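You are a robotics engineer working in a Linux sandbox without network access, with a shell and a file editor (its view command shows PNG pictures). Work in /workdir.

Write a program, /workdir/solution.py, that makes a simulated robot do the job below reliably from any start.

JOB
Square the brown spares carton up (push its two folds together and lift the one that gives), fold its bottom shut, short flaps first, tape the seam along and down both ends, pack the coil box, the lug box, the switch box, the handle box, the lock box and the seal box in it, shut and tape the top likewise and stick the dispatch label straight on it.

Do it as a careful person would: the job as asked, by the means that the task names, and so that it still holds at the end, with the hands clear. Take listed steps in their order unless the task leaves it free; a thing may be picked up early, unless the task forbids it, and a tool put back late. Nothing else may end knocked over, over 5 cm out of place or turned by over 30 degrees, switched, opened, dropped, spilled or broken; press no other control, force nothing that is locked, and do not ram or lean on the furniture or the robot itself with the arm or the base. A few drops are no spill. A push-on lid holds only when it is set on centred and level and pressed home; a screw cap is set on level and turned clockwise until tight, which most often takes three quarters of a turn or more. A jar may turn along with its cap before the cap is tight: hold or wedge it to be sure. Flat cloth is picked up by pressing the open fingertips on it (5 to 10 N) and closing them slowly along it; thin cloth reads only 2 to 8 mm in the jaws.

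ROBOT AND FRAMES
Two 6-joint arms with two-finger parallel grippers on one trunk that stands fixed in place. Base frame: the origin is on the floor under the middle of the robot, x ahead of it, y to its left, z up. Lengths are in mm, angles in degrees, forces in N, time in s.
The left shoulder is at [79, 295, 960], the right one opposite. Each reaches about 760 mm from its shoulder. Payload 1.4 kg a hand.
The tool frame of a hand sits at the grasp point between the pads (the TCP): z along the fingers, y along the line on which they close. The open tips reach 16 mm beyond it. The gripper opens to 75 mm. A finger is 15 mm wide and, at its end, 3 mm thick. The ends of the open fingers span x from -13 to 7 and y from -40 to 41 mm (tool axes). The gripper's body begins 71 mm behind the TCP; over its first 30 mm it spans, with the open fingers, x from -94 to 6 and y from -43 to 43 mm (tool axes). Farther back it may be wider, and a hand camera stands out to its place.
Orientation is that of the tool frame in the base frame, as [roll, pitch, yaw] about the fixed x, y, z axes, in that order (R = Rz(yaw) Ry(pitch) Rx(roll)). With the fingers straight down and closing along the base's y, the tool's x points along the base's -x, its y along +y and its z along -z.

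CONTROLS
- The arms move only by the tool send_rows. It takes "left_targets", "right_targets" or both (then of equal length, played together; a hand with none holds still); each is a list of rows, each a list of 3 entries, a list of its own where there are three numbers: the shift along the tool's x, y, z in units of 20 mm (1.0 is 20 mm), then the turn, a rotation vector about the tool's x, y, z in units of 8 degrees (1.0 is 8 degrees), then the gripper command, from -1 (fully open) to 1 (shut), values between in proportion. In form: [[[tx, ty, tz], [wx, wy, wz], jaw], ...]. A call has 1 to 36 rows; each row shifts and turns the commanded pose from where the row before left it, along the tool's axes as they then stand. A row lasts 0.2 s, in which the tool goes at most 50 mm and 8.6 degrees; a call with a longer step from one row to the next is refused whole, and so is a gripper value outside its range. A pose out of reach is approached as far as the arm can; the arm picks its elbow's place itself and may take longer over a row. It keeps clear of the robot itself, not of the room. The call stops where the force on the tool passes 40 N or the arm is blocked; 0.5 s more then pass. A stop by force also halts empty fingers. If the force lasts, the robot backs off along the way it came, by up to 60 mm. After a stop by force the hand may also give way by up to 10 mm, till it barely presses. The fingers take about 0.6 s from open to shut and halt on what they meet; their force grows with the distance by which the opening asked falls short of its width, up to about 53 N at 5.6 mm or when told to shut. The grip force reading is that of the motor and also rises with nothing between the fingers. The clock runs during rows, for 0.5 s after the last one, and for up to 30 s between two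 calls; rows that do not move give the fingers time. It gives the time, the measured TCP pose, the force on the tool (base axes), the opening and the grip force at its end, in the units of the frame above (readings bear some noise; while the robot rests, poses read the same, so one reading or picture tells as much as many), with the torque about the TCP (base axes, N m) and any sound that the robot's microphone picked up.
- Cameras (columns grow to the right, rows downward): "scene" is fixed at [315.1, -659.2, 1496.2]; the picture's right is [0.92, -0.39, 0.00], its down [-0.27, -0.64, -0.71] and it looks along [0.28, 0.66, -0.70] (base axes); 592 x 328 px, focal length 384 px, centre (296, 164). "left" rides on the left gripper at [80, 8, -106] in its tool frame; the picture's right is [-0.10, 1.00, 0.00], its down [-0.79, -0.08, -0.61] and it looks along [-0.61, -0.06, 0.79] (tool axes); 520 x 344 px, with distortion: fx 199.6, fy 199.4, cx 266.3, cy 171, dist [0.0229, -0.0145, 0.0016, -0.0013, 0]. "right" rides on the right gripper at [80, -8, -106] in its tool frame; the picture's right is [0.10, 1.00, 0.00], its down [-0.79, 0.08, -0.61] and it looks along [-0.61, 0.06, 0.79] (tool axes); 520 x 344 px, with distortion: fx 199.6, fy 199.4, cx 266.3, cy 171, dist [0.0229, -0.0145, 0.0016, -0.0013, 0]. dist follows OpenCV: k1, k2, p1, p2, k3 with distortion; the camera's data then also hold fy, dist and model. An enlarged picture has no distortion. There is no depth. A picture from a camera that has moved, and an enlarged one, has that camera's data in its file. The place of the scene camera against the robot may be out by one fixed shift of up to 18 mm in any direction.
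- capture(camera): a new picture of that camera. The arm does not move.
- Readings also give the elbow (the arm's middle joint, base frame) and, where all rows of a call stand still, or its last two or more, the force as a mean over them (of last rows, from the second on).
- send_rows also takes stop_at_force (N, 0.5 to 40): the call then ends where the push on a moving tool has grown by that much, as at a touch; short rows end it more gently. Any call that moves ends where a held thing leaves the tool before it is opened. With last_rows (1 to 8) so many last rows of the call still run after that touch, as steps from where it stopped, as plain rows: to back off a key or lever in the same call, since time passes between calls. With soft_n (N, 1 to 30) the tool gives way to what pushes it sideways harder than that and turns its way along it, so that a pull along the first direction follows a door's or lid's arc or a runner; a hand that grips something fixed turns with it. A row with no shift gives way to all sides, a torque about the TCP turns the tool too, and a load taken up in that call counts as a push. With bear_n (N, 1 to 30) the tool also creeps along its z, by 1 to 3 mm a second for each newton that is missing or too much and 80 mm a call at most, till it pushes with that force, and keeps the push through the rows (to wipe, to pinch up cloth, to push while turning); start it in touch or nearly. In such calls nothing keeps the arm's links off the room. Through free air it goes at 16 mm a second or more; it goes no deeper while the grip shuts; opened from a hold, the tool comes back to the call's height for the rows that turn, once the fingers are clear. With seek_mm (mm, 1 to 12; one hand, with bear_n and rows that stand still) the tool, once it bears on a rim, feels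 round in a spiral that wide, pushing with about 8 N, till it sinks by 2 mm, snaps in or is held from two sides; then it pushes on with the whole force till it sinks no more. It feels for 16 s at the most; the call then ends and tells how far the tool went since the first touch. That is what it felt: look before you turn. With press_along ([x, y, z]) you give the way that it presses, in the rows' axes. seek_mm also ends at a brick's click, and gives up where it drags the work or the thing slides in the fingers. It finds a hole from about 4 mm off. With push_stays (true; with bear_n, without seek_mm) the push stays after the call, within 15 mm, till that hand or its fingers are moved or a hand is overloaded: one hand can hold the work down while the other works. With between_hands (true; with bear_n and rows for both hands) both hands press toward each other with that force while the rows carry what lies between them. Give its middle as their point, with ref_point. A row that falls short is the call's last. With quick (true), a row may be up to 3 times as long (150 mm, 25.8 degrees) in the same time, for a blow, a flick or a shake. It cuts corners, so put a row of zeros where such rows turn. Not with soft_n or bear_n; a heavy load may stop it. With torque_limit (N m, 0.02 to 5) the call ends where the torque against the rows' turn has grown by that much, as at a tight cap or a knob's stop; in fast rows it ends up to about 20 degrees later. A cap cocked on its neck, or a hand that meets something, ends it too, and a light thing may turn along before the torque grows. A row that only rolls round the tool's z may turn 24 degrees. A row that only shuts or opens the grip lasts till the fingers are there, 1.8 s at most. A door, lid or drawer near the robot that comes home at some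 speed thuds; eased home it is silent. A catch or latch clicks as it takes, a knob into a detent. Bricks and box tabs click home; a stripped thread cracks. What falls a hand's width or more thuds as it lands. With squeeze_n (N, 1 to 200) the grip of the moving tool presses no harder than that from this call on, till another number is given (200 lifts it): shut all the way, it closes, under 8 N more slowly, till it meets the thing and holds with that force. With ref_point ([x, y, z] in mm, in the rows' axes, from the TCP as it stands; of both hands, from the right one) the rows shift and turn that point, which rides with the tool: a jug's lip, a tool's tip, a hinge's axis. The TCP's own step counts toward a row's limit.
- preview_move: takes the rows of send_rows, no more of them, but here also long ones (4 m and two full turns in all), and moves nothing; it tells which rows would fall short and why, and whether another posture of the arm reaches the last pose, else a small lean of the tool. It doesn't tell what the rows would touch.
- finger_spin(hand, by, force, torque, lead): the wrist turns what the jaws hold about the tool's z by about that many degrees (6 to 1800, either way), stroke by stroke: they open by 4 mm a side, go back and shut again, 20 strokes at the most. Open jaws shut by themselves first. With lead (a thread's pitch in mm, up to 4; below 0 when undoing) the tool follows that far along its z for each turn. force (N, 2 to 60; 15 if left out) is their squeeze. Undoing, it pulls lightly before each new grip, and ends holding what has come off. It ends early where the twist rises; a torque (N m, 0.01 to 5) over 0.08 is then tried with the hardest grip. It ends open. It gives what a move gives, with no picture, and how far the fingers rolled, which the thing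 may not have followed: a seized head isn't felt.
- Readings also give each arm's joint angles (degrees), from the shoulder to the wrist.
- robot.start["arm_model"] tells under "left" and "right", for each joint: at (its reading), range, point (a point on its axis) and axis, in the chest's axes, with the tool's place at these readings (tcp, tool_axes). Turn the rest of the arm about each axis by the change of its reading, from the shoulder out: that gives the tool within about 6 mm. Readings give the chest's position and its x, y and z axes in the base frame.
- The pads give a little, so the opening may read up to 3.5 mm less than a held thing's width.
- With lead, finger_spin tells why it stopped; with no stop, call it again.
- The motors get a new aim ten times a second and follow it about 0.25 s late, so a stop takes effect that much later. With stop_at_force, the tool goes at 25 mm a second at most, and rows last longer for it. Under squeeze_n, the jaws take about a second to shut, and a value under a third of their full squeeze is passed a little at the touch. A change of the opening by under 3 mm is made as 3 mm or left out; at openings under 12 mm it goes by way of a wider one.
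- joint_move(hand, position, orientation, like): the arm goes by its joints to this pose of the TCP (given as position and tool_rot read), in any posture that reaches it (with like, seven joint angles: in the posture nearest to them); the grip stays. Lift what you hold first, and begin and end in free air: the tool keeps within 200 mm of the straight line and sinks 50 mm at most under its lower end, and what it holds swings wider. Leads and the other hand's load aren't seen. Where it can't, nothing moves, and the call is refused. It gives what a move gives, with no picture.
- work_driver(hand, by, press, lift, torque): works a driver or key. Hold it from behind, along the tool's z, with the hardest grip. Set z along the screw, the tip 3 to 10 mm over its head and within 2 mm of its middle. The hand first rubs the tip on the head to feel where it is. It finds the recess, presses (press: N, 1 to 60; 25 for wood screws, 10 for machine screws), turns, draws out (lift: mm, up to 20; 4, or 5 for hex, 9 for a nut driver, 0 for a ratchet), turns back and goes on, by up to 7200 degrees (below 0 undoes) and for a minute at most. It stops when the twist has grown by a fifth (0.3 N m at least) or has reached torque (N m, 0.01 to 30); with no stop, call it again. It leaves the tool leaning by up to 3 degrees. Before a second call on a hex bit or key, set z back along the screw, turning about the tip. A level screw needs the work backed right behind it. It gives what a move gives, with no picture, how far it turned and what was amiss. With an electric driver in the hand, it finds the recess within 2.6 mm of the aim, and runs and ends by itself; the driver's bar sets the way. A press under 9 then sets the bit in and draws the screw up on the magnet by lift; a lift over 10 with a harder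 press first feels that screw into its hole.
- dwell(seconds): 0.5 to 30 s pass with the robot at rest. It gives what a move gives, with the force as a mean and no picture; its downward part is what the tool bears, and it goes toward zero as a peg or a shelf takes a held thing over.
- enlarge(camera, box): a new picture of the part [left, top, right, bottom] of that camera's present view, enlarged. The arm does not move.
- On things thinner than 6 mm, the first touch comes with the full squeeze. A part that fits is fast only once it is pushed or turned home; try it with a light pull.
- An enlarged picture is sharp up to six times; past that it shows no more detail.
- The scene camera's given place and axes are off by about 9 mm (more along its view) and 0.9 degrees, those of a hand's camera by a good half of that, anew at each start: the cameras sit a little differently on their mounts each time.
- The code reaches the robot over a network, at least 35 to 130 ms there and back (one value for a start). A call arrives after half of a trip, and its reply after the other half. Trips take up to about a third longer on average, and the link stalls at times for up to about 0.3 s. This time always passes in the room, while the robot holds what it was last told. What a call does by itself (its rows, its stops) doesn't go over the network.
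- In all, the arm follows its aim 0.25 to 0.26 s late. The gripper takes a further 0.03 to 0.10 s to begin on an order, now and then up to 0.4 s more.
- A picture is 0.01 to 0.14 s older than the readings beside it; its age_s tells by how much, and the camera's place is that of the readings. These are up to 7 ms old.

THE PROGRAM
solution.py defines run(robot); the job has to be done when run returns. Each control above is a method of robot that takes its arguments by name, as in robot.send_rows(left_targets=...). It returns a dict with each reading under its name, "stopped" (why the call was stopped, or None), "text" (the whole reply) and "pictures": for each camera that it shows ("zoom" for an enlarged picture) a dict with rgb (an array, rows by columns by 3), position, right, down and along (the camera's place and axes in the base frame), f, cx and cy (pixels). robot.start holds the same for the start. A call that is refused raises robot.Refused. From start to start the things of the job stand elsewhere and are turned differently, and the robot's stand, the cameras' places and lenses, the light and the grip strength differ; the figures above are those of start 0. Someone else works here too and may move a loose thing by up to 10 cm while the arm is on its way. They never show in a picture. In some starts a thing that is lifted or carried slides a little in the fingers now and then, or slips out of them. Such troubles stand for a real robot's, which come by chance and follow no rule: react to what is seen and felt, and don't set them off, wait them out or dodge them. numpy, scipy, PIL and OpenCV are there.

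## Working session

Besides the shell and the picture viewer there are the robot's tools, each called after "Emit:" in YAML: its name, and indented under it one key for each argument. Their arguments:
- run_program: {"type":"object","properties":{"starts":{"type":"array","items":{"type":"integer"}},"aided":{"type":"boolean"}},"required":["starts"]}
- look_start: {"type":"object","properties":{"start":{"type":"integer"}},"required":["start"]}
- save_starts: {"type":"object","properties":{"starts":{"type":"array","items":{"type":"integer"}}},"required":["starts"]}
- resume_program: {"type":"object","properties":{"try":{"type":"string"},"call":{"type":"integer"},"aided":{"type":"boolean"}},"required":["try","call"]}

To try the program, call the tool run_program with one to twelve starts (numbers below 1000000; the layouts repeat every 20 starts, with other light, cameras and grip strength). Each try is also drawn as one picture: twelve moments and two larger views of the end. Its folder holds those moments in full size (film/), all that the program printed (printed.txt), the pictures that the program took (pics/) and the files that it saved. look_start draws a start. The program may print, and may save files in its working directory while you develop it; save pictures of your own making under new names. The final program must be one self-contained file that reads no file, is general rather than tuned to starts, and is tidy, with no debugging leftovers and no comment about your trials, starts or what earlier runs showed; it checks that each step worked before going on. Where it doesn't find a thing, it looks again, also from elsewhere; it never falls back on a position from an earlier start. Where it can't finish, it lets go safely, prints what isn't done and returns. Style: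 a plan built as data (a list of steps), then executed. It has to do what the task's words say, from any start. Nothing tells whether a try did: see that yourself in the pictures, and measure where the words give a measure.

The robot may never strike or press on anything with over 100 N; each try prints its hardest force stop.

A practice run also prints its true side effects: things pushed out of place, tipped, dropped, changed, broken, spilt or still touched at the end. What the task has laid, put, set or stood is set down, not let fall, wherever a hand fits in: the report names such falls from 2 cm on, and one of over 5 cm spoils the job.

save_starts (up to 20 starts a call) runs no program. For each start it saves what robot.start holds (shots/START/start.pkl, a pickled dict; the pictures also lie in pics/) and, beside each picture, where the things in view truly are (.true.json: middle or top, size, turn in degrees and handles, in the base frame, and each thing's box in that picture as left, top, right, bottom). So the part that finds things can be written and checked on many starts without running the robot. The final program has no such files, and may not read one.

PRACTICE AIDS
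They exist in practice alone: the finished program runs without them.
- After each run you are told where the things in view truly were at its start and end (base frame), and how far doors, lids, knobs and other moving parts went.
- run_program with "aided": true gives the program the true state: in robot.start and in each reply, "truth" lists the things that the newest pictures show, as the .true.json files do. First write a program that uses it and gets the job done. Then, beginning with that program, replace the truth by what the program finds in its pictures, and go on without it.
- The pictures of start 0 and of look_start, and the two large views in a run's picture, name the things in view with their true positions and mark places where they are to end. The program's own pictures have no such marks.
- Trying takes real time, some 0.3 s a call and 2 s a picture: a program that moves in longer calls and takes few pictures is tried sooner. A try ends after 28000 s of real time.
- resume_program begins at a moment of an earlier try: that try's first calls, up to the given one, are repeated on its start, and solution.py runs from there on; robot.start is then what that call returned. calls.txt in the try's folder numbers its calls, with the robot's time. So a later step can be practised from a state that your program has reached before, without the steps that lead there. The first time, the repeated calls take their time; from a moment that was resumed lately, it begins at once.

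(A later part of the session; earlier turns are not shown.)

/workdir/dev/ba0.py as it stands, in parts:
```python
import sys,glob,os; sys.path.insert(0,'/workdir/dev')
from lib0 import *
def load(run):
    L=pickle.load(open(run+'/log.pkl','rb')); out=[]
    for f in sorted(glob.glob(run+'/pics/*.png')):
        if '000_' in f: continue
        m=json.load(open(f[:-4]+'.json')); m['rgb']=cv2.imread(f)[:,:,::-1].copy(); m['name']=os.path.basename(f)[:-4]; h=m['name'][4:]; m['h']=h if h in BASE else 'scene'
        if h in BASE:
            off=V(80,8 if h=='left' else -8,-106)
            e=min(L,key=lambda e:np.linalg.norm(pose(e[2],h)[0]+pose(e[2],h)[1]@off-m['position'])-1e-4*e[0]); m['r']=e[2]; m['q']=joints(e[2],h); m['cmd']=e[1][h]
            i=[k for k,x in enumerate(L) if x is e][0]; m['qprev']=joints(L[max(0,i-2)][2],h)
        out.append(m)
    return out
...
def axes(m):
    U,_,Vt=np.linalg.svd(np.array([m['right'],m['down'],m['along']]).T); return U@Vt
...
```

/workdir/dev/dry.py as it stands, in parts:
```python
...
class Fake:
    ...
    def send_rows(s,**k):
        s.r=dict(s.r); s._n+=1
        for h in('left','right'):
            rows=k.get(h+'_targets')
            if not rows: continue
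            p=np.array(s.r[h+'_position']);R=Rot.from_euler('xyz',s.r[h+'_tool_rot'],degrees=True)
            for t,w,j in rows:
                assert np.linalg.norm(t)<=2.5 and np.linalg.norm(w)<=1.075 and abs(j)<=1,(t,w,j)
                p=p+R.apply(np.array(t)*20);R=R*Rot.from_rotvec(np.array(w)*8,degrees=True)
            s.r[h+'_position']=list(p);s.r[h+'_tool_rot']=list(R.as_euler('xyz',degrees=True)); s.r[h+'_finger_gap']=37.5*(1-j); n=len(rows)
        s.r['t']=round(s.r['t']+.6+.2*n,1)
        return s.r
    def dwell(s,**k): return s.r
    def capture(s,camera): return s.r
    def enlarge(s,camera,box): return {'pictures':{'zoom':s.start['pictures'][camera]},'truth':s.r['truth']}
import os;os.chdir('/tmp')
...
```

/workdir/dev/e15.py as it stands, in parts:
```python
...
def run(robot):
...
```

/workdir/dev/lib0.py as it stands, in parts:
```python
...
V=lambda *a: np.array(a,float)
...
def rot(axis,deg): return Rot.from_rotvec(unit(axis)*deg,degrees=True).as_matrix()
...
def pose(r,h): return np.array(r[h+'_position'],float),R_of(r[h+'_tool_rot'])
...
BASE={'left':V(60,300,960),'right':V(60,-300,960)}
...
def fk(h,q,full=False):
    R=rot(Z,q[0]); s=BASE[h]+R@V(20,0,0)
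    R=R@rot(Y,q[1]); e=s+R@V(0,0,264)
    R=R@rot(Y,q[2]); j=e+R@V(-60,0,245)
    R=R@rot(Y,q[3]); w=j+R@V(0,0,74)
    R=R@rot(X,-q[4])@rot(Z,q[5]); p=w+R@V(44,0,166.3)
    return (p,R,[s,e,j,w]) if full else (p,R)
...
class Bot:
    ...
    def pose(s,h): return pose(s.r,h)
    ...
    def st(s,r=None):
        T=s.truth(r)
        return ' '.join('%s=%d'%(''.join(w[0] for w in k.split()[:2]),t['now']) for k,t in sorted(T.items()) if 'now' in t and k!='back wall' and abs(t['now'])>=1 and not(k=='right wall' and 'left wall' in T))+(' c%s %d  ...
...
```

View /workdir/pics/m.png

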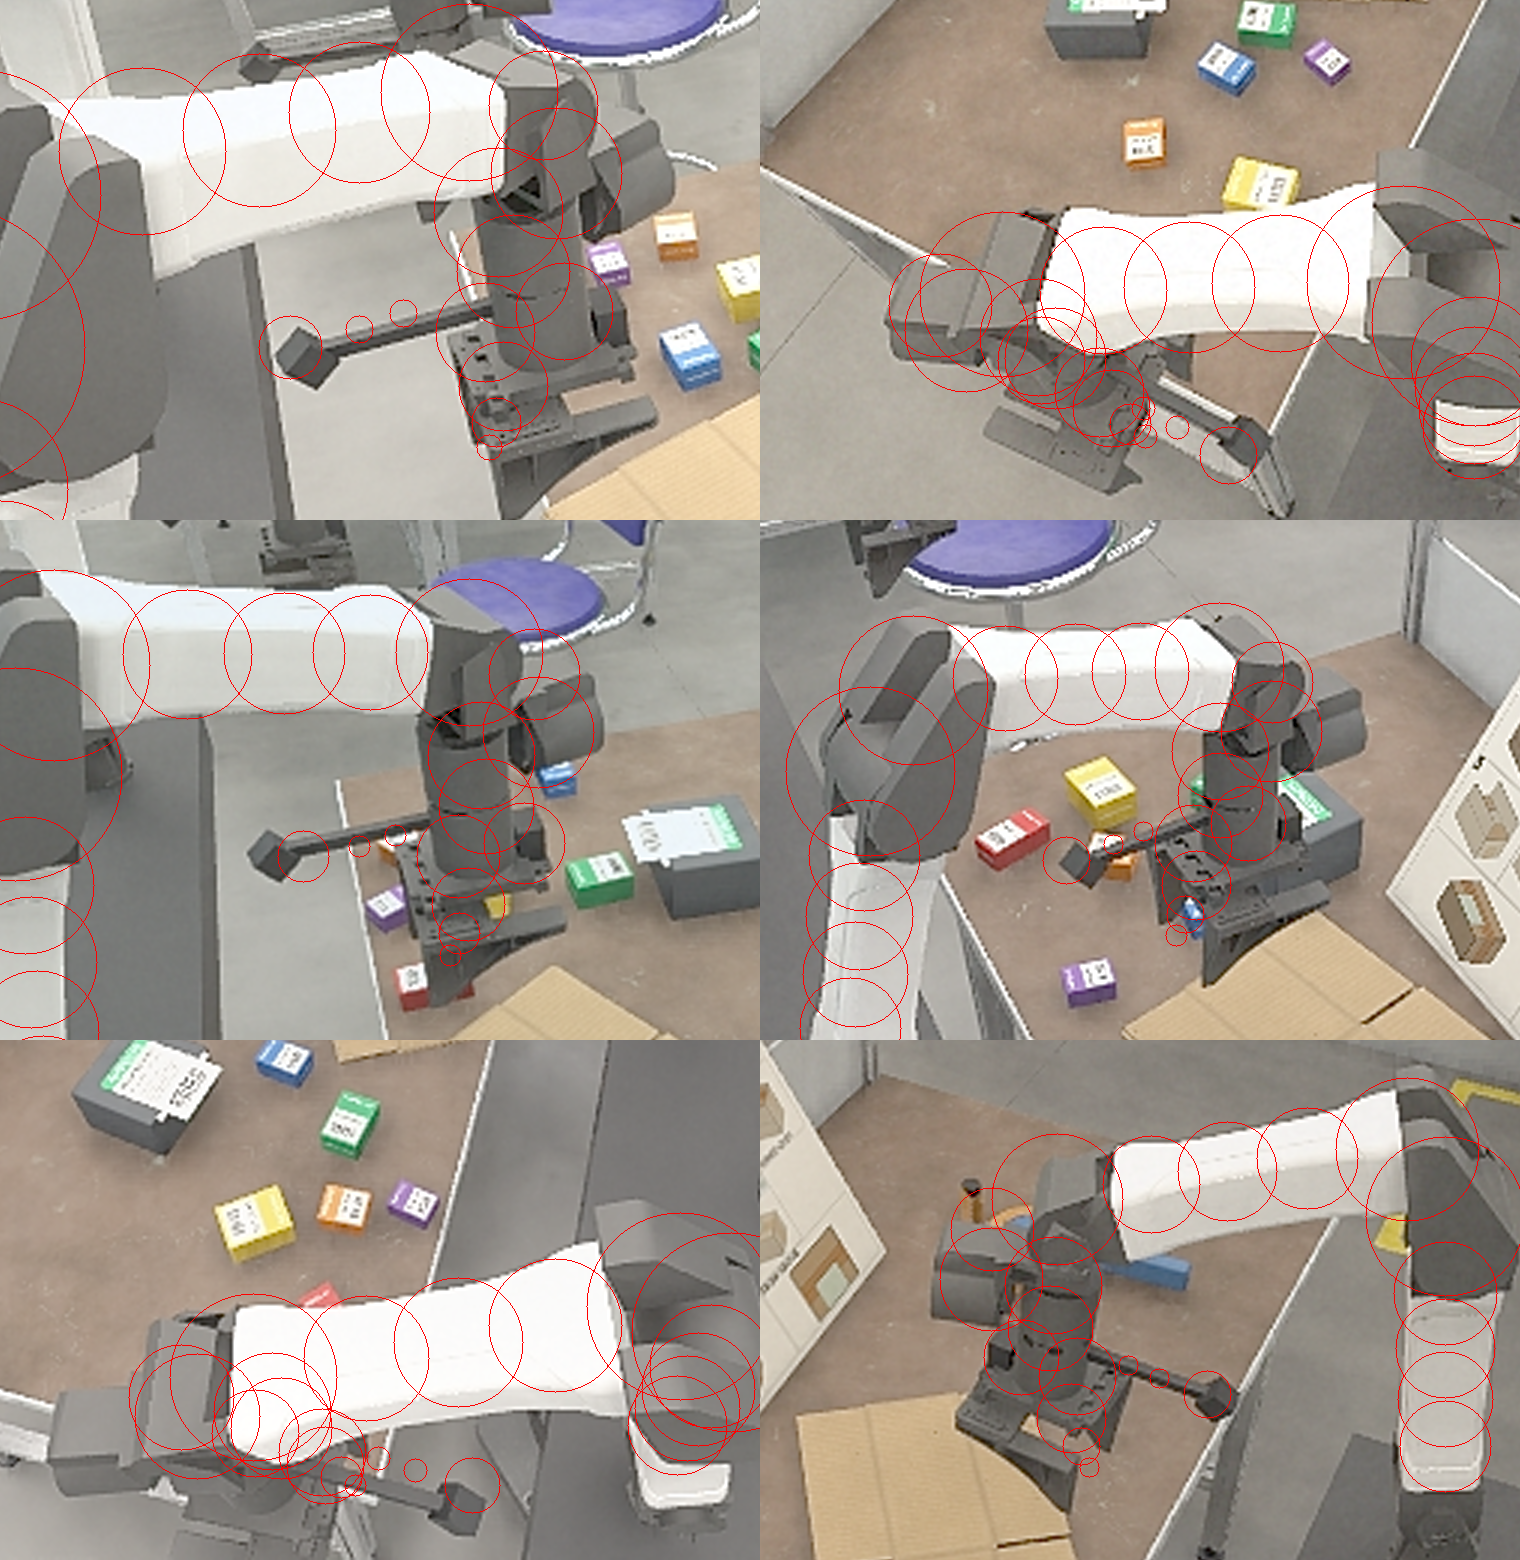

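```bash
cd /workdir; cat > /tmp/a.py <<'P'
import sys; sys.path.insert(0,'/workdir/dev')
from ba0 import *
ims=[]
for s in range(20):
    r=pickle.load(open(f'shots/{s}/start.pkl','rb')); m=r['pictures']['scene']; T={}
    for c in ['scene','left','right']:
        for t in json.load(open(f'/workdir/shots/{s}/pics/000_{c}.true.json'))['things']: T[t['name']]=t
    k=3.2; xs=np.arange(950,150,-k); ys=np.arange(600,-800,-k); G=np.stack(np.broadcast_arrays(xs[:,None],ys[None],740),-1)
    d=(G-m['position'])@axes(m); uv=(d[...,:2]/d[...,2:]*m['f']+(m['cx'],m['cy'])).astype(np.float32)
    im=cv2.remap(m['rgb'][:,:,::-1],uv[...,0],uv[...,1],cv2.INTER_LINEAR); px=lambda p:(int((600-p[1])/k),int((950-p[0])/k))
    def rect(c,yaw,sz,col): cv2.polylines(im,[np.array([px(V(*c[:2],0)+rot(Z,yaw)@V(a*sz[0]/2,b*sz[1]/2,0)) for a,b in((1,1),(1,-1),(-1,-1),(-1,1))])],True,col,1)
    for n,t in T.items():
        if 'size' in t and 'carton' not in n: rect(t['centre'],t['yaw'],t['size'],(0,255,0))
    rect((450,-100),-90,(227,157),(0,0,255)); rect((450,-130),-35,(227,157),(255,0,0))
    cv2.circle(im,px((60,300)),int(490/k),(255,255,255),1); cv2.circle(im,px((60,-300)),int(490/k),(255,255,255),1)
    cv2.putText(im,str(s),(3,18),0,.6,(0,255,255),2); ims.append(im)
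cv2.imwrite('pics/m.png',np.vstack([np.hstack(ims[i:i+4]) for i in range(0,20,4)]))
L=pickle.load(open('runs/029_start7/log.pkl','rb')); st=pickle.load(open(f'shots/7/start.pkl','rb'))
for h in BASE:
    E=[e for a,e in zip(L,L[1:]) if np.linalg.norm(a[1][h][0]-e[1][h][0])>1]
    D=Rot.from_matrix([pose(e[2],h)[1]@e[1][h][1].T for e in E]).mean().as_matrix(); p0,R0=pose(st,h)
    res=np.array([pose(e[2],h)[0]-p0-D@(e[1][h][0]-p0) for e in E]); print(h,st[h+'_tool_rot'],Rot.from_matrix(D@R0).as_euler('xyz',degrees=True),res.mean(0),res.std(0))
print([pickle.load(open(f'shots/{s}/start.pkl','rb'))['left_tool_rot'] for s in range(8)])
P
python3 /tmp/a.py
```

```text
left [-179.8, -0.1, -180.0] [-179.8   -0.1 -179.9] [-1.   0.2  0.3] [2.  1.6 2. ]
right [179.9, 0.1, -179.8] [ 180.    -0.  -179.8] [-0.6  0.2 -0.2] [1.9 2.  2.1]
[[179.7, 0.1, 179.9], [179.4, 0.0, -179.9], [179.2, 0.0, -179.9], [179.9, 0.1, 180.0], [179.4, -0.3, -179.9], [-179.6, 0.0, 179.8], [179.4, -0.1, -179.8], [-179.8, -0.1, -180.0]]
```

View /workdir/pics/m.png

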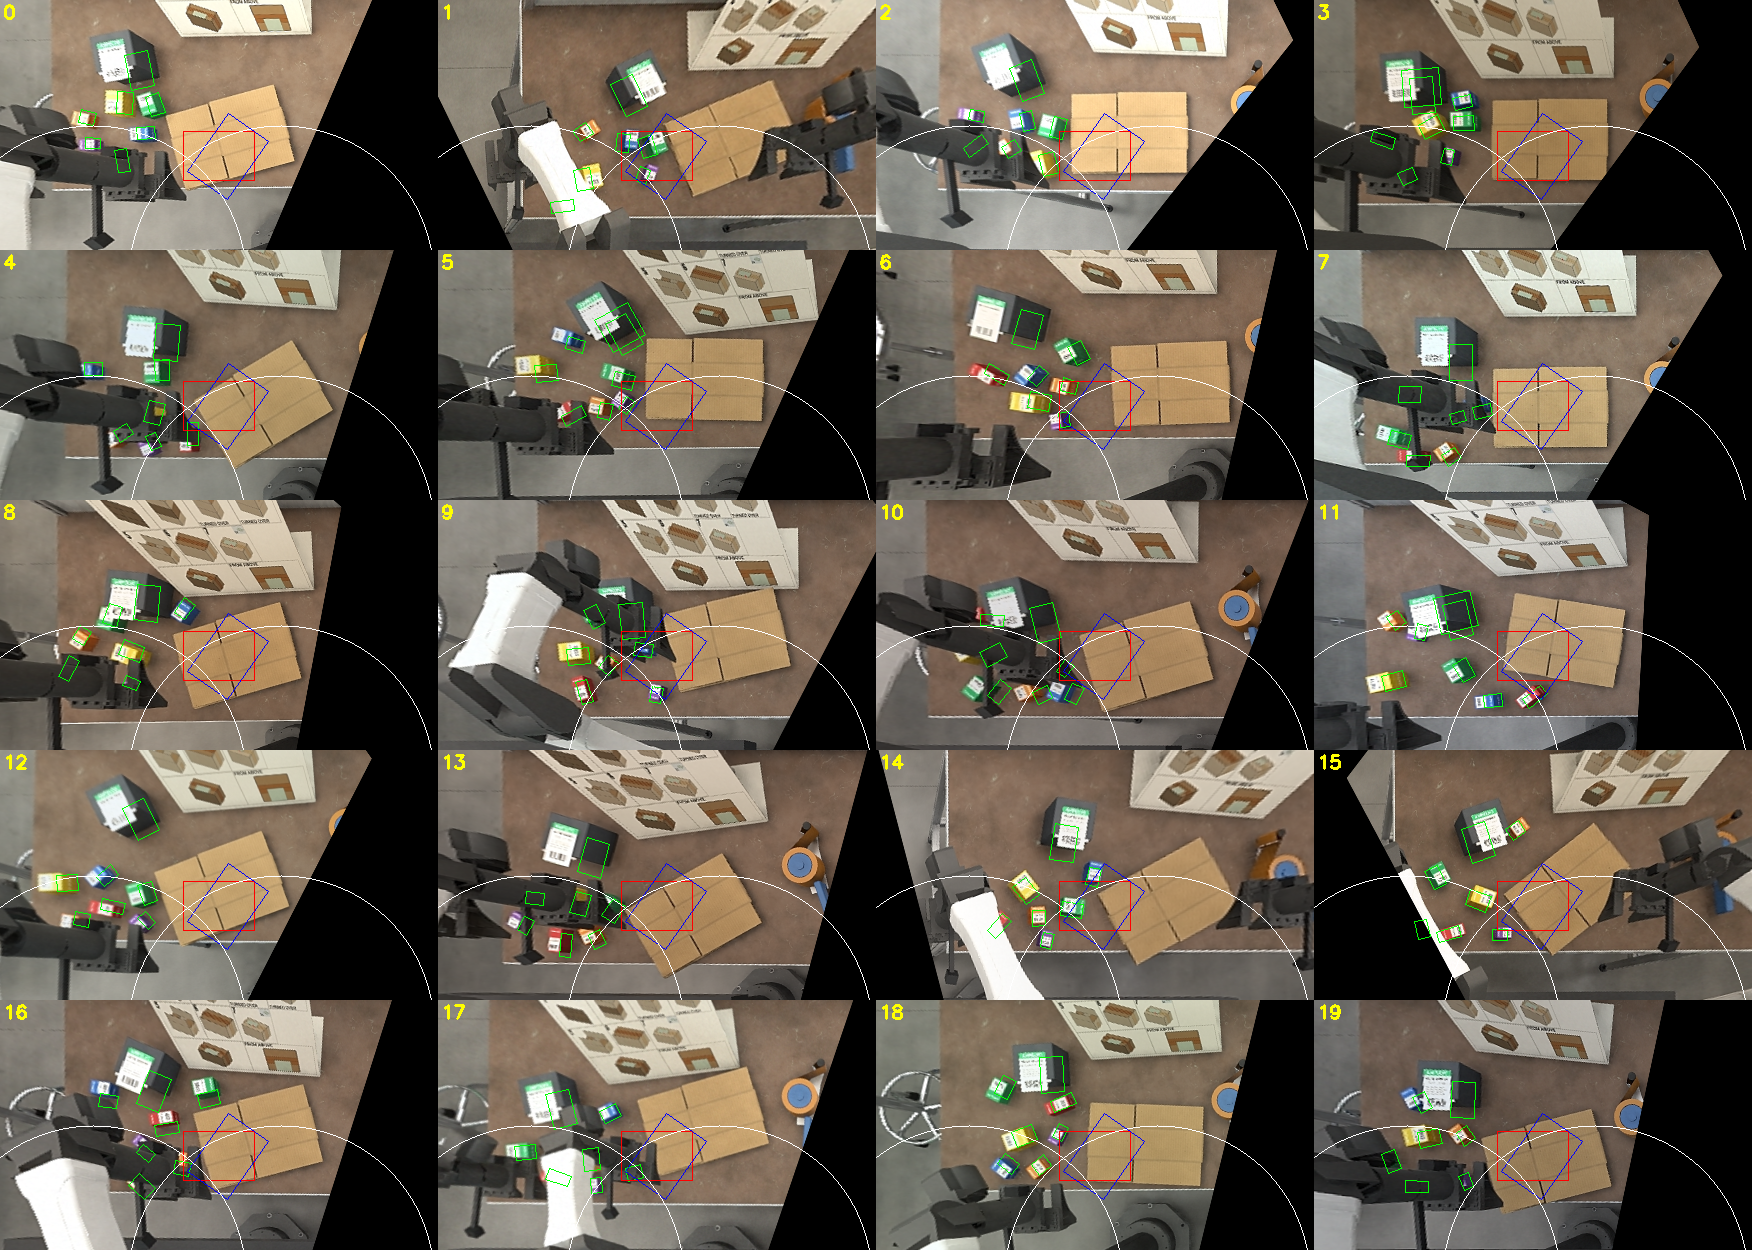

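```bash
mkdir -p /workdir/dev/src && cd /workdir/dev/src && cat > 10_geometry.py <<'P'
"""Erect a flat carton, pack six boxes in it, tape it shut and label it.

Lengths are in mm, angles in degrees, forces in N and torques in N m, in the base frame unless told otherwise.
The job is the list PLAN at the end of this file; run() works through it and checks every step.
"""
import itertools
from dataclasses import dataclass, field, replace
from typing import Callable, NamedTuple

import cv2
import numpy as np
from scipy.spatial.transform import Rotation

X, Y, Z = np.eye(3)
ZERO = np.zeros(3)
TABLE = 740.0


class Trouble(Exception):
    """Something did not go as planned."""


# ---------------------------------------------------------------------------------------------------- geometry

def vec(*values):
    return np.array(values, float)


def norm(v):
    return np.linalg.norm(v, axis=-1)


def unit(v):
    return v / norm(v)[..., None]


def dot(a, b):
    return np.sum(a * b, axis=-1)


def cos(angle):
    return np.cos(np.radians(angle))


def sin(angle):
    return np.sin(np.radians(angle))


def atan(y, x):
    return np.degrees(np.arctan2(y, x))


def wrap(angle, period=360):
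    return (angle + period / 2) % period - period / 2


def spin(axis, angle):
    """Rotation matrices about a unit axis; the angle may be an array."""
    angle = np.asarray(angle, float)[..., None, None]
    return cos(angle) * np.eye(3) + sin(angle) * np.cross(np.eye(3), axis) + (1 - cos(angle)) * np.outer(axis, axis)


def from_rotvec(v):
    return Rotation.from_rotvec(v, degrees=True).as_matrix()


def to_rotvec(R):
    return Rotation.from_matrix(R).as_rotvec(degrees=True)


def fingers(heading=0.0, lean=0.0, roll=0.0):
    """Tool axes: the fingertips lean from straight down towards `heading`; at roll 0 the camera trails them."""
    return spin(Z, heading) @ spin(Y, -np.asarray(lean)) @ spin(Z, roll) @ np.diag([-1.0, 1.0, -1.0])


def grid(*axes):
    """Every combination of the given values, as one flat array for each of them."""
    return [values.ravel() for values in np.meshgrid(*axes, indexing='ij')]


class Pose(NamedTuple):
    """A rigid frame, or an array of them. Called with local points, it gives their places."""
    p: np.ndarray = ZERO
    R: np.ndarray = np.eye(3)

    def __call__(self, points):
        return self.p + (self.R @ np.asarray(points, float)[..., None])[..., 0]

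    def __matmul__(self, other):
        return Pose(self(other.p), self.R @ other.R)

    def inverse(self):
        return Pose(-self.p @ self.R, self.R.T)

    def local(self, points):
        return (points - self.p) @ self.R

    def shifted(self, shift):
        return Pose(self.p + shift, self.R)

    def towards(self, other, share):
        turn = from_rotvec(to_rotvec(self.R.T @ other.R) * share)
        return Pose(self.p + (other.p - self.p) * share, self.R @ turn)

    def distance(self, other):
        """How far another pose is: (length, angle)."""
        return vec(norm(other.p - self.p), norm(to_rotvec(self.R.T @ other.R)))


class Block(NamedTuple):
    """A cuboid: its middle frame and half its sizes."""
    pose: Pose
    half: np.ndarray

    @staticmethod
    def between(low, high, frame=Pose()):
        low, high = vec(*low), vec(*high)
        return Block(frame @ Pose((low + high) / 2), abs(high - low) / 2)

    def corners(self):
        return self.pose(self.half * list(itertools.product((-1, 1), repeat=3)))

    def distance(self, points):
        over = abs(self.pose.local(points)) - self.half
        return norm(np.maximum(over, 0)) + np.minimum(over.max(axis=-1), 0)


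def clearance(balls, blocks):
    """The least distance between sets of balls (x, y, z, radius) and some blocks."""
    gaps = [(block.distance(balls[..., :3]) - balls[..., 3]).min(axis=-1) for block in blocks]
    return np.min(gaps, axis=0)


def separation(balls, others):
    """The least distance between two sets of balls."""
    a, b = balls[..., :, None, :], others[..., None, :, :]
    return (norm(a[..., :3] - b[..., :3]) - a[..., 3] - b[..., 3]).min(axis=(-2, -1))


P
cat > 20_arm.py <<'P'
# -------------------------------------------------------------------------------------------------------- arms

JOINT_LOW = vec(-148, -88, 20, -88, -88, -118)
JOINT_HIGH = vec(148, 118, 175, 88, 88, 118)
JOINT_AXES = (Z, Y, Y, Y, -X, Z)
JOINT_SHIFTS = (ZERO, 20 * X, 264 * Z, vec(-60, 0, 245), 74 * Z, ZERO)
JOINT_GIVE = np.degrees(1 / vec(80, 80, 80, 10, 10, 10))    # degrees that a joint yields for each N m
LINK_WEIGHTS = ((1, 132 * Z, 14.4), (2, vec(-30, 0, 122), 9.6), (3, 59 * Z, 4.6), (5, 67 * Z, 9.8))
WRIST_TO_TCP = vec(44, 0, 166.3)
TIP = vec(-3, 0, 16)    # the middle of the fingers' ends, in the tool frame
OPEN = 75.0

# Balls (x, y, z, radius) that cover the links, the gripper's body with its camera, and one finger.
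LINK_BALLS = {1: [(0, 0, 90, 38), (0, 0, 170, 38), (0, 0, 264, 55)],
              2: [(-55, 0, 20, 46), (-60, 0, 90, 35), (-60, 0, 140, 34), (-60, 0, 190, 35), (-60, 0, 245, 45)],
              3: [(0, 0, 74, 36), (-68, 0, 74, 41), (-38, 0, 34, 32)]}
HAND_BALLS = [(-44, 0, -125, 33), (-78, 0, -116, 18), (8, 0, -120, 10), (32, 0, -117, 10), (56, 0, -115, 11),
              (83, 0, -112, 22)] + [(x, y, -86, 19) for x in (-10, -44, -78) for y in (-27, 0, 27)]
FINGER_BALLS = [(2, 1, 11, 5), (-9, 1, 11, 5), (-2, 2, -4, 8), (-15, 2, -8, 8), (-4, 6, -24, 11), (-25, 5, -27, 10),
                (-7, 13, -48, 15), (-36, 10, -46, 13), (-7, 17, -64, 14), (-58, 12, -58, 13), (-82, 13, -65, 13)]


def placed(frame, balls):
    """Local balls as they lie in a frame, or in each of an array of frames."""
    balls = np.asarray(balls, float)
    centres = frame.p[..., None, :] + balls[:, :3] @ np.swapaxes(frame.R, -1, -2)
    return np.concatenate([centres, np.broadcast_to(balls[:, 3:], centres.shape[:-1] + (1,))], axis=-1)


class Aim(NamedTuple):
    """Where a tool is truly to be, and the force and torque that it is to exert there."""
    pose: Pose
    force: np.ndarray = ZERO
    torque: np.ndarray = ZERO

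    @staticmethod
    def at(point, R, force=ZERO, part=TIP):
        """The aim that brings a part of the tool, by default its tip, to a point and pushes with it."""
        lever = R @ part
        return Aim(Pose(point - lever, R), force, np.cross(lever, force) / 1000)

    def shifted(self, shift):
        return self._replace(pose=self.pose.shifted(shift))

    def towards(self, other, share):
        return Aim(self.pose.towards(other.pose, share), self.force + (other.force - self.force) * share,
                   self.torque + (other.torque - self.torque) * share)


class Load(NamedTuple):
    """What a hand carries: balls that cover it, its weight and its centre of mass, in the tool frame."""
    balls: tuple = ()
    weight: float = 0.0
    centre: np.ndarray = ZERO


class Arm:
    """Kinematics and state of one arm. Joint angles are the links' true ones unless they are called `motor`."""

    def __init__(self, name):
        self.name = name
        self.side = 1 if name == 'left' else -1
        self.base = vec(60, 300 * self.side, 960)
        self.offset = np.zeros(6)    # true less motor angles, found by the calibration
        self.flex = 0.055            # how far the links bend, as a share of the joints' give
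        self.mount = Pose()          # the camera in the tool frame
        self.trim = np.zeros(6)      # added to the command to make up for friction
        self.load = Load()
        self.gap = OPEN
        self.aim = self.command = self.reading = None

    def frames(self, q):
        frame, frames = Pose(self.base), []
        for joint in range(6):
            frame = frame @ Pose(JOINT_SHIFTS[joint], spin(JOINT_AXES[joint], q[..., joint]))
            frames.append(frame)
        return frames

    def tool(self, q):
        return self.frames(q)[-1] @ Pose(WRIST_TO_TCP)

    def solve(self, pose):
        """Joint angles for a pose; out of reach, the elbow comes out beyond its range."""
        wrist = pose(-WRIST_TO_TCP) - self.base
        yaw = atan(wrist[..., 1], wrist[..., 0])
        ahead, across = np.moveaxis(spin(Z, yaw)[..., :2], -1, 0)
        x, z = pose.R[..., 0], pose.R[..., 2]
        pitch = wrap(atan(dot(z, ahead), z[..., 2]) - 150) + 150
        out, up = dot(wrist, ahead) - 20 - 74 * sin(pitch), wrist[..., 2] - 74 * cos(pitch)
        fore = norm(JOINT_SHIFTS[3])
        bend = np.degrees(np.arccos(np.clip((out ** 2 + up ** 2 - 264 ** 2 - fore ** 2) / (2 * 264 * fore), -1, 1)))
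        shoulder = atan(out, up) - atan(fore * sin(bend), 264 + fore * cos(bend))
        elbow = bend + atan(60, 245)
        level = ahead * cos(pitch)[..., None] - Z * sin(pitch)[..., None]
        return np.stack([yaw, shoulder, elbow, pitch - shoulder - elbow,
                         np.degrees(np.arcsin(np.clip(dot(z, across), -1, 1))),
                         atan(dot(x, np.cross(z, level)), dot(x, level))], axis=-1)

    @staticmethod
    def margin(q):
        """How far the joints are from the ends of their ranges."""
        return np.minimum(q - JOINT_LOW, JOINT_HIGH - q).min(axis=-1)

    def balls(self, q, gap=None, load=None):
        """Balls that cover the arm, its hand and its load."""
        gap = self.gap if gap is None else gap
        frames = self.frames(q)
        hand = [(x, side * (y + gap / 2), z, r) for x, y, z, r in FINGER_BALLS for side in (-1, 1)]
        hand += HAND_BALLS + list((load or self.load).balls)
        links = [placed(frames[link], balls) for link, balls in LINK_BALLS.items()]
        return np.concatenate([placed(frames[-1] @ Pose(WRIST_TO_TCP), hand)] + links, axis=-2)

    def efforts(self, q, force=ZERO, torque=ZERO):
        """The joint torques that bear the arm itself, and those that bear its load and exert a wrench."""
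        frames = self.frames(q)
        tool = frames[-1] @ Pose(WRIST_TO_TCP)
        axes = np.array([frame.R @ axis for frame, axis in zip(frames, JOINT_AXES)])
        origins = np.array([frame.p for frame in frames])

        def torques(point, push):
            return dot(axes, np.cross(point - origins, push)) / 1000

        own = sum(torques(frames[link](centre), weight * Z) * (np.arange(6) <= link)
                  for link, centre, weight in LINK_WEIGHTS)
        return own, torques(tool.p, force) + axes @ torque + torques(tool(self.load.centre), self.load.weight * Z)

    def true_joints(self, motor, force=ZERO, torque=ZERO):
        return motor + self.offset - self.flex * JOINT_GIVE * sum(self.efforts(motor, force, torque))

    def command_for(self, aim):
        """The pose to command so that the soft joints come to rest at an aim."""
        q = self.solve(aim.pose)
        own, extra = self.efforts(q, aim.force, aim.torque)
        motor = q - self.offset + JOINT_GIVE * (self.flex * (own + extra) + extra) + self.trim
        if self.margin(q) < -1:
            raise Trouble(f'a place is out of reach of the {self.name} hand')
        return self.tool(np.clip(motor, JOINT_LOW, JOINT_HIGH))

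    @property
    def q(self):
        return self.true_joints(self.solve(self.reading), self.aim.force, self.aim.torque)

    @property
    def pose(self):
        return self.tool(self.q)


# ------------------------------------------------------------------------------------------------------ motion

ROW_LIMIT = vec(48, 8.3)    # length and angle of one row
ROWS_PER_CALL = 36


class Rig:
    """Moves the two arms."""

    def __init__(self, robot):
        self.robot = robot
        self.left, self.right = self.arms = Arm('left'), Arm('right')
        self.reply = None
        self.sounds = []
        self.note(robot.start)
        for arm in self.arms:
            self.resume(arm)

    def note(self, reply):
        self.reply = reply
        if reply.get('heard'):
            self.sounds.append(str(reply['heard']))
        for arm in self.arms:
            turn = Rotation.from_euler('xyz', reply[f'{arm.name}_tool_rot'], degrees=True)
            arm.reading = Pose(vec(*reply[f'{arm.name}_position']), turn.as_matrix())

    @staticmethod
    def resume(arm):
        """Take up from where the arm is, as the robot does after a stop."""
        arm.command, arm.trim = arm.reading, np.zeros(6)
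        arm.aim = Aim(arm.tool(arm.true_joints(arm.solve(arm.reading))))

    def opening(self, arm):
        return self.reply[f'{arm.name}_finger_gap']

    def send(self, commands, **options):
        """Play equally long lists of commanded poses, one list for each arm that moves."""
        for first in range(0, max(map(len, commands.values())), ROWS_PER_CALL):
            targets = {}
            for arm, poses in commands.items():
                rows = targets[f'{arm.name}_targets'] = []
                for pose in poses[first:first + ROWS_PER_CALL]:
                    step, arm.command = arm.command.inverse() @ pose, pose
                    rows.append([(step.p / 20).tolist(), (to_rotvec(step.R) / 8).tolist(), 1 - 2 * arm.gap / OPEN])
            self.note(self.robot.send_rows(**targets, **options))
            fault = self.reply['stopped'] or next((key for key in self.reply if 'out of reach' in key), None)
            if fault:
                for arm in commands:
                    self.resume(arm)
                raise Trouble(fault)

    def move(self, paths, speed=30, **options):
        """Take each arm straight through its list of aims, in step with the other, at `speed` mm a row."""
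        pace = vec(speed, min(speed / 3, 8))
        commands = {arm: [arm.command] for arm in paths}
        stations = {arm: [arm.aim] + list(path) for arm, path in paths.items()}
        for leg in range(max(map(len, paths.values()))):
            ends = {arm: (aims[min(leg, len(aims) - 1)], aims[min(leg + 1, len(aims) - 1)])
                    for arm, aims in stations.items()}
            rows = max(max(*a.pose.distance(b.pose) / pace, norm(b.force - a.force) / 3) for a, b in ends.values())
            for share in np.linspace(0, 1, int(rows) + 2)[1:]:
                poses = {arm: arm.command_for(a.towards(b, share)) for arm, (a, b) in ends.items()}
                self.append_rows(commands, poses)
        for arm, aims in stations.items():
            arm.aim = aims[-1]
        self.send({arm: poses[1:] for arm, poses in commands.items()}, **options)

    @staticmethod
    def append_rows(commands, poses):
        """Extend the commands to the given poses in as many rows as the row limit calls for."""
        rows = int(max((commands[arm][-1].distance(pose) / ROW_LIMIT).max() for arm, pose in poses.items())) + 1
        for arm, pose in poses.items():
            last = commands[arm][-1]
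            commands[arm] += [last.towards(pose, row / rows) for row in range(1, rows + 1)]

    def settle(self, *arms):
        """In free air, make up for what friction has left between the hands and their aims."""
        for _ in range(3):
            off = [arm for arm in arms if (arm.pose.distance(arm.aim.pose) > (1.5, 1.0)).any()]
            if not off:
                return
            for arm in off:
                arm.trim = np.clip(arm.trim + 0.8 * (arm.solve(arm.aim.pose) - arm.q), -2, 2)
            self.move({arm: [arm.aim] for arm in off})

    def grip(self, arm, gap, squeeze=200):
        """Open or shut the jaws; gives the opening that they reach."""
        arm.gap = float(gap)
        self.send({arm: [arm.command] * 3}, squeeze_n=squeeze)
        return self.opening(arm)

    def wait(self, seconds):
        self.note(self.robot.dwell(seconds=seconds))

    def other(self, arm):
        return self.right if arm is self.left else self.left

    def route(self, arm, goal, blocks):
        """Joint angles that lead to a goal clear of the blocks and of the other arm."""
        start, other = arm.solve(arm.aim.pose), self.other(arm).balls(self.other(arm).q)

        def room(q):
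            balls = arm.balls(q)
            return np.minimum(clearance(balls, blocks), separation(balls, other) - 25)

        def sampled(corners):
            return np.concatenate([np.linspace(a, b, int(abs(b - a).max() / 3) + 2)[1:]
                                   for a, b in zip(corners, corners[1:])])

        def raised(q, share):
            return q + share * (vec(q[0], -25, 95, 60, 0, q[5]) - q)

        shares = sorted(itertools.product((0, 0.2, 0.45, 0.7, 1), repeat=2), key=sum)
        detours = [[raised(start, a), raised(goal, b)] for a, b in shares]
        scatter = np.random.default_rng(0).normal(0, 25, (60, 6))
        detours += [[np.clip(raised((start + goal) / 2, 0.5) + d, JOINT_LOW + 5, JOINT_HIGH - 5)] for d in scatter]
        at_start, at_goal = room(start), room(goal)
        for wanted in (30, 12, 3):
            for detour in detours:
                path = sampled([start, *detour, goal])
                near_ends = np.minimum(at_start + 0.5 * abs(path - start).max(axis=1),
                                       at_goal + 0.5 * abs(path - goal).max(axis=1))
                if (room(path) >= np.minimum(wanted, near_ends - 4)).all():
                    return path
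        raise Trouble(f'no free way for the {arm.name} arm')

    def swing(self, arm, goal, blocks, speed=45):
        """Go through free air to a pose or to joint angles."""
        goal = arm.solve(goal) if isinstance(goal, Pose) else goal
        if arm.margin(goal) < -1:
            raise Trouble(f'a place is out of reach of the {arm.name} hand')
        if abs(goal - arm.solve(arm.aim.pose)).max() < 0.1:
            return
        arm.trim = np.zeros(6)
        commands = {arm: [arm.command]}
        poses = [arm.command_for(Aim(arm.tool(q))) for q in self.route(arm, goal, blocks)]
        for pose, following in zip(poses, poses[1:]):
            if (commands[arm][-1].distance(following) > ROW_LIMIT * speed / 48).any():
                self.append_rows(commands, {arm: pose})
        self.append_rows(commands, {arm: poses[-1]})
        arm.aim = Aim(arm.tool(goal))
        self.send({arm: commands[arm][1:] + poses[-1:]})


P
cat > 30_camera.py <<'P'
# ----------------------------------------------------------------------------------------------------- cameras

def camera_pose(picture):
    """A picture's camera as the robot gives it: x to the right, y downward, z along the view."""
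    left, _, right = np.linalg.svd(np.column_stack([picture['right'], picture['down'], picture['along']]))
    return Pose(vec(*picture['position']), left @ right)


def nudge(values):
    """The small pose that three shifts and a rotation vector describe."""
    return Pose(values[:3], from_rotvec(values[3:6]))


class View:
    """An undistorted picture with the true pose of its camera and the postures of the arms at that moment."""

    def __init__(self, picture, arm, motors):
        self.arm, self.motors = arm, motors
        self.told = self.pose = camera_pose(picture)
        self.focal = vec(picture['f'], picture.get('fy', picture['f']))
        self.centre = vec(picture['cx'], picture['cy']) - 0.5
        self.rgb = np.ascontiguousarray(picture['rgb'], np.uint8)
        self.shape = self.rgb.shape[:2]
        if picture.get('dist') is not None:
            lens = np.array([[self.focal[0], 0, self.centre[0]], [0, self.focal[1], self.centre[1]], [0, 0, 1]])
            maps = cv2.initUndistortRectifyMap(lens, vec(*picture['dist']), None, lens, self.shape[::-1], cv2.CV_32F)
            self.rgb = cv2.remap(self.rgb, *maps, cv2.INTER_CUBIC, borderMode=cv2.BORDER_REPLICATE)
        self.gaps = {each: each.gap for each in motors}
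        self.free = None

    def project(self, points):
        local = self.pose.local(points)
        return local[..., :2] / np.maximum(local[..., 2:], 5) * self.focal + self.centre

    def rays(self, pixels):
        """Unit directions through pixels, in the camera's axes."""
        flat = (pixels - self.centre) / self.focal
        return unit(np.concatenate([flat, np.ones_like(flat[..., :1])], axis=-1))

    def at_height(self, pixels, z):
        rays = self.rays(pixels) @ self.pose.R.T
        return self.pose.p + rays * (z - self.pose.p[2]) / np.minimum(rays[..., 2:], -1e-3)

    def sample(self, image, points):
        """The values of an image at the places where a two-dimensional array of points shows; 0 outside it."""
        pixels = np.clip(self.project(points), -9, 9999).astype(np.float32)
        return cv2.remap(image.astype(np.float32), pixels, None, cv2.INTER_LINEAR)

    def mask_arms(self):
        """Work out which pixels no arm can be hiding."""
        hidden = np.zeros(self.shape, np.uint8)
        turns = np.arange(0, 360, 30)[:, None]
        for arm, motor in self.motors.items():
            for *centre, radius in arm.balls(arm.true_joints(motor), self.gaps[arm]):
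                radius += 4 if arm is self.arm else 10
                if self.pose.local(vec(*centre))[2] > radius:
                    sight = unit(centre - self.pose.p)
                    across = unit(np.cross(sight, self.pose.R[:, 0]))
                    rim = centre + radius * (cos(turns) * across + sin(turns) * np.cross(sight, across))
                    cv2.fillConvexPoly(hidden, self.project(rim).round().astype(np.int32), 1)
        self.free = hidden == 0


class Cameras:
    """Takes pictures, and calibrates the cameras and the arms' joints from them."""

    def __init__(self, rig):
        self.rig = rig
        self.scene_error = Pose()
        for arm in rig.arms:
            arm.mount = arm.reading.inverse() @ camera_pose(rig.robot.start['pictures'][arm.name])

    def locate(self, view):
        if view.arm is None:
            return view.told @ self.scene_error
        return view.arm.tool(view.arm.true_joints(view.motors[view.arm])) @ view.arm.mount

    def take(self, arm=None, box=None):
        """A picture from a hand's camera or else from the scene's, enlarged if a box is given."""
        camera, robot = arm.name if arm else 'scene', self.rig.robot
        if box is None:
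            picture = robot.capture(camera=camera)['pictures'][camera]
        else:
            picture = robot.enlarge(camera=camera, box=[float(edge) for edge in box])['pictures']['zoom']
        view = View(picture, arm, {each: each.solve(each.reading) for each in self.rig.arms})
        view.pose = arm.pose @ arm.mount if arm else self.locate(view)
        view.mask_arms()
        return view

    @staticmethod
    def matches(views):
        """Features seen in two views: the views' numbers and the rays in their cameras' axes."""
        sift = cv2.SIFT_create(1200, contrastThreshold=0.015, sigma=1.3, enable_precise_upscale=True)
        features, found = [], []
        for view in views:
            points, marks = sift.detectAndCompute(cv2.cvtColor(view.rgb, cv2.COLOR_RGB2GRAY), np.uint8(view.free))
            if len(points) > 10:
                rays = view.rays(np.array([point.pt for point in points]))
                features.append((views.index(view), rays, np.sqrt(marks / marks.sum(axis=1, keepdims=True))))
        for (i, rays_i, marks_i), (j, rays_j, marks_j) in itertools.combinations(features, 2):
            if norm(views[i].pose.p - views[j].pose.p) < 30:
                continue
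            unlike = 1 - marks_i @ marks_j.T
            best, nearest = unlike.argmin(axis=1), np.partition(unlike, 1, axis=1)
            good = (unlike.argmin(axis=0)[best] == np.arange(len(best))) & (nearest[:, 0] < 0.64 * nearest[:, 1])
            if good.sum() >= 8:
                found += [(i, j, a, b) for a, b in zip(rays_i[good], rays_j[best[good]])]
        return [np.array(column) for column in zip(*found)]

    def calibrate(self, views):
        """Fit joint offsets, link flex and camera mounts so that matched rays meet; gives how many do."""
        first, second, rays_a, rays_b = self.matches(views)
        before = {arm: (arm.offset, arm.flex, arm.mount) for arm in self.rig.arms}
        scene_before = self.scene_error
        spread = np.array([9] * 3 + [0.7] * 3 + ([2.5] * 6 + [3] * 3 + [0.35] * 3 + [0.03]) * 2)

        def poses(values):
            self.scene_error = scene_before @ nudge(values)
            for arm, own in zip(self.rig.arms, values[6:].reshape(2, -1)):
                offset, flex, mount = before[arm]
                arm.offset, arm.mount, arm.flex = offset + own[:6], mount @ nudge(own[6:]), flex + own[12]
            return Pose(*map(np.array, zip(*map(self.locate, views))))

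        values = np.zeros(len(spread))
        now, slopes = poses(values), []
        for change in np.eye(len(values)) * 1e-3:
            moved = poses(change)
            turn = np.radians(to_rotvec(moved.R @ now.R.transpose(0, 2, 1)))
            slopes.append(np.hstack([moved.p - now.p, turn]) * 1e3)
        slopes = np.stack(slopes, axis=-1)
        for tolerance in (0.12, 0.08, 0.05, 0.03, 0.02, 0.012, 0.008, 0.006, 0.005, 0.005, 0.005):
            a, b = Pose(R=now.R[first])(rays_a), Pose(R=now.R[second])(rays_b)
            length = norm(now.p[first] - now.p[second])[:, None]
            line, normal = (now.p[first] - now.p[second]) / length, np.cross(a, b)
            scale = np.hypot(norm(np.cross(a, line)), norm(np.cross(b, line))) * tolerance
            miss = dot(normal, line) / scale
            by_shift = (normal - line * dot(normal, line)[:, None]) / length
            by_first = np.hstack([by_shift, np.cross(a, np.cross(b, line))])
            by_second = np.hstack([-by_shift, np.cross(b, np.cross(line, a))])
            slope = np.einsum('ni,nik->nk', by_first, slopes[first]) + np.einsum('ni,nik->nk', by_second, slopes[second])
            slope /= scale[:, None]
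            weighted = slope.T / (1 + miss ** 2) ** 2
            values = values - np.linalg.solve(weighted @ slope + np.diag(spread ** -2.0),
                                              weighted @ miss + values / spread ** 2)
            now = poses(values)
        for view in views:
            view.pose = self.locate(view)
            view.mask_arms()
        return int((abs(miss) < 1).sum())


P
cat > /workdir/dev/L.py <<'P'
import glob,pickle,json,sys,os,time
exec(compile(''.join(open(f).read() for f in sorted(glob.glob('/workdir/dev/src/*.py'))),'src','exec'))
np.set_printoptions(precision=1,suppress=True,linewidth=170)
def I(v): return '('+','.join('%d'%round(x) for x in v)+')'
P
cd /workdir; cat > /tmp/a.py <<'P'
import sys; sys.path.insert(0,'/workdir/dev')
from L import *
import lib0
a=Arm('right'); l=Arm('left')
Q=np.array([(-25,10,90,80,0,0),(-35,42,55,78,10,70),(-15,22,95,45,45,95),(0,-15,125,20,15,40),(10,45,45,82,-5,5),(25,40,60,65,-35,-80),(15,10,120,0,-35,-100),(25,-20,100,70,0,0)],float)
for q in Q:
    T=a.tool(q); assert abs(a.solve(T)-q).max()<1e-6 and abs(lib0.fk('right',q)[0]-T.p).max()<1e-6
    B=a.balls(q); print(I(q),I(T.p),T.R@vec(-.61,.06,.79),I(T(vec(80,-8,-106))),(B[:,2]-B[:,3]).min().round(),(B[:,0]+B[:,3]).max().round(),separation(B,l.balls(q*vec(-1,1,1,1,-1,-1))).round())
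t=time.time()
for i in range(100): a.command_for(Aim(T))
print((time.time()-t)/100, a.balls(Q).shape)
P
python3 /tmp/a.py
```

```text
(-25,10,90,80,0,0) (308,-416,996) [ 0.6 -0.2 -0.8] (232,-389,1102) 980.0 450.0 546.0
(-35,42,55,78,10,70) (470,-502,955) [ 0.  -0.5 -0.8] (464,-433,1068) 932.0 528.0 616.0
(-15,22,95,45,45,95) (502,-265,995) [ 0.3  0.  -0.9] (457,-271,1120) 956.0 547.0 479.0
(0,-15,125,20,15,40) (415,-230,1016) [ 1.  -0.1 -0.2] (285,-213,1038) 979.0 444.0 370.0
(10,45,45,82,-5,5) (497,-234,963) [ 0.7  0.1 -0.7] (402,-242,1056) 944.0 622.0 319.0
(25,40,60,65,-35,-80) (552,-215,998) [ 0.3  0.2 -1. ] (518,-236,1124) 966.0 597.0 73.0
(15,10,120,0,-35,-100) (518,-313,995) [ 0.6  0.2 -0.8] (435,-338,1096) 941.0 557.0 315.0
(25,-20,100,70,0,0) (280,-197,1080) [ 0.8  0.4 -0.4] (172,-256,1131) 1007.0 349.0 245.0
0.0006199097633361817 (8, 48, 4)
```

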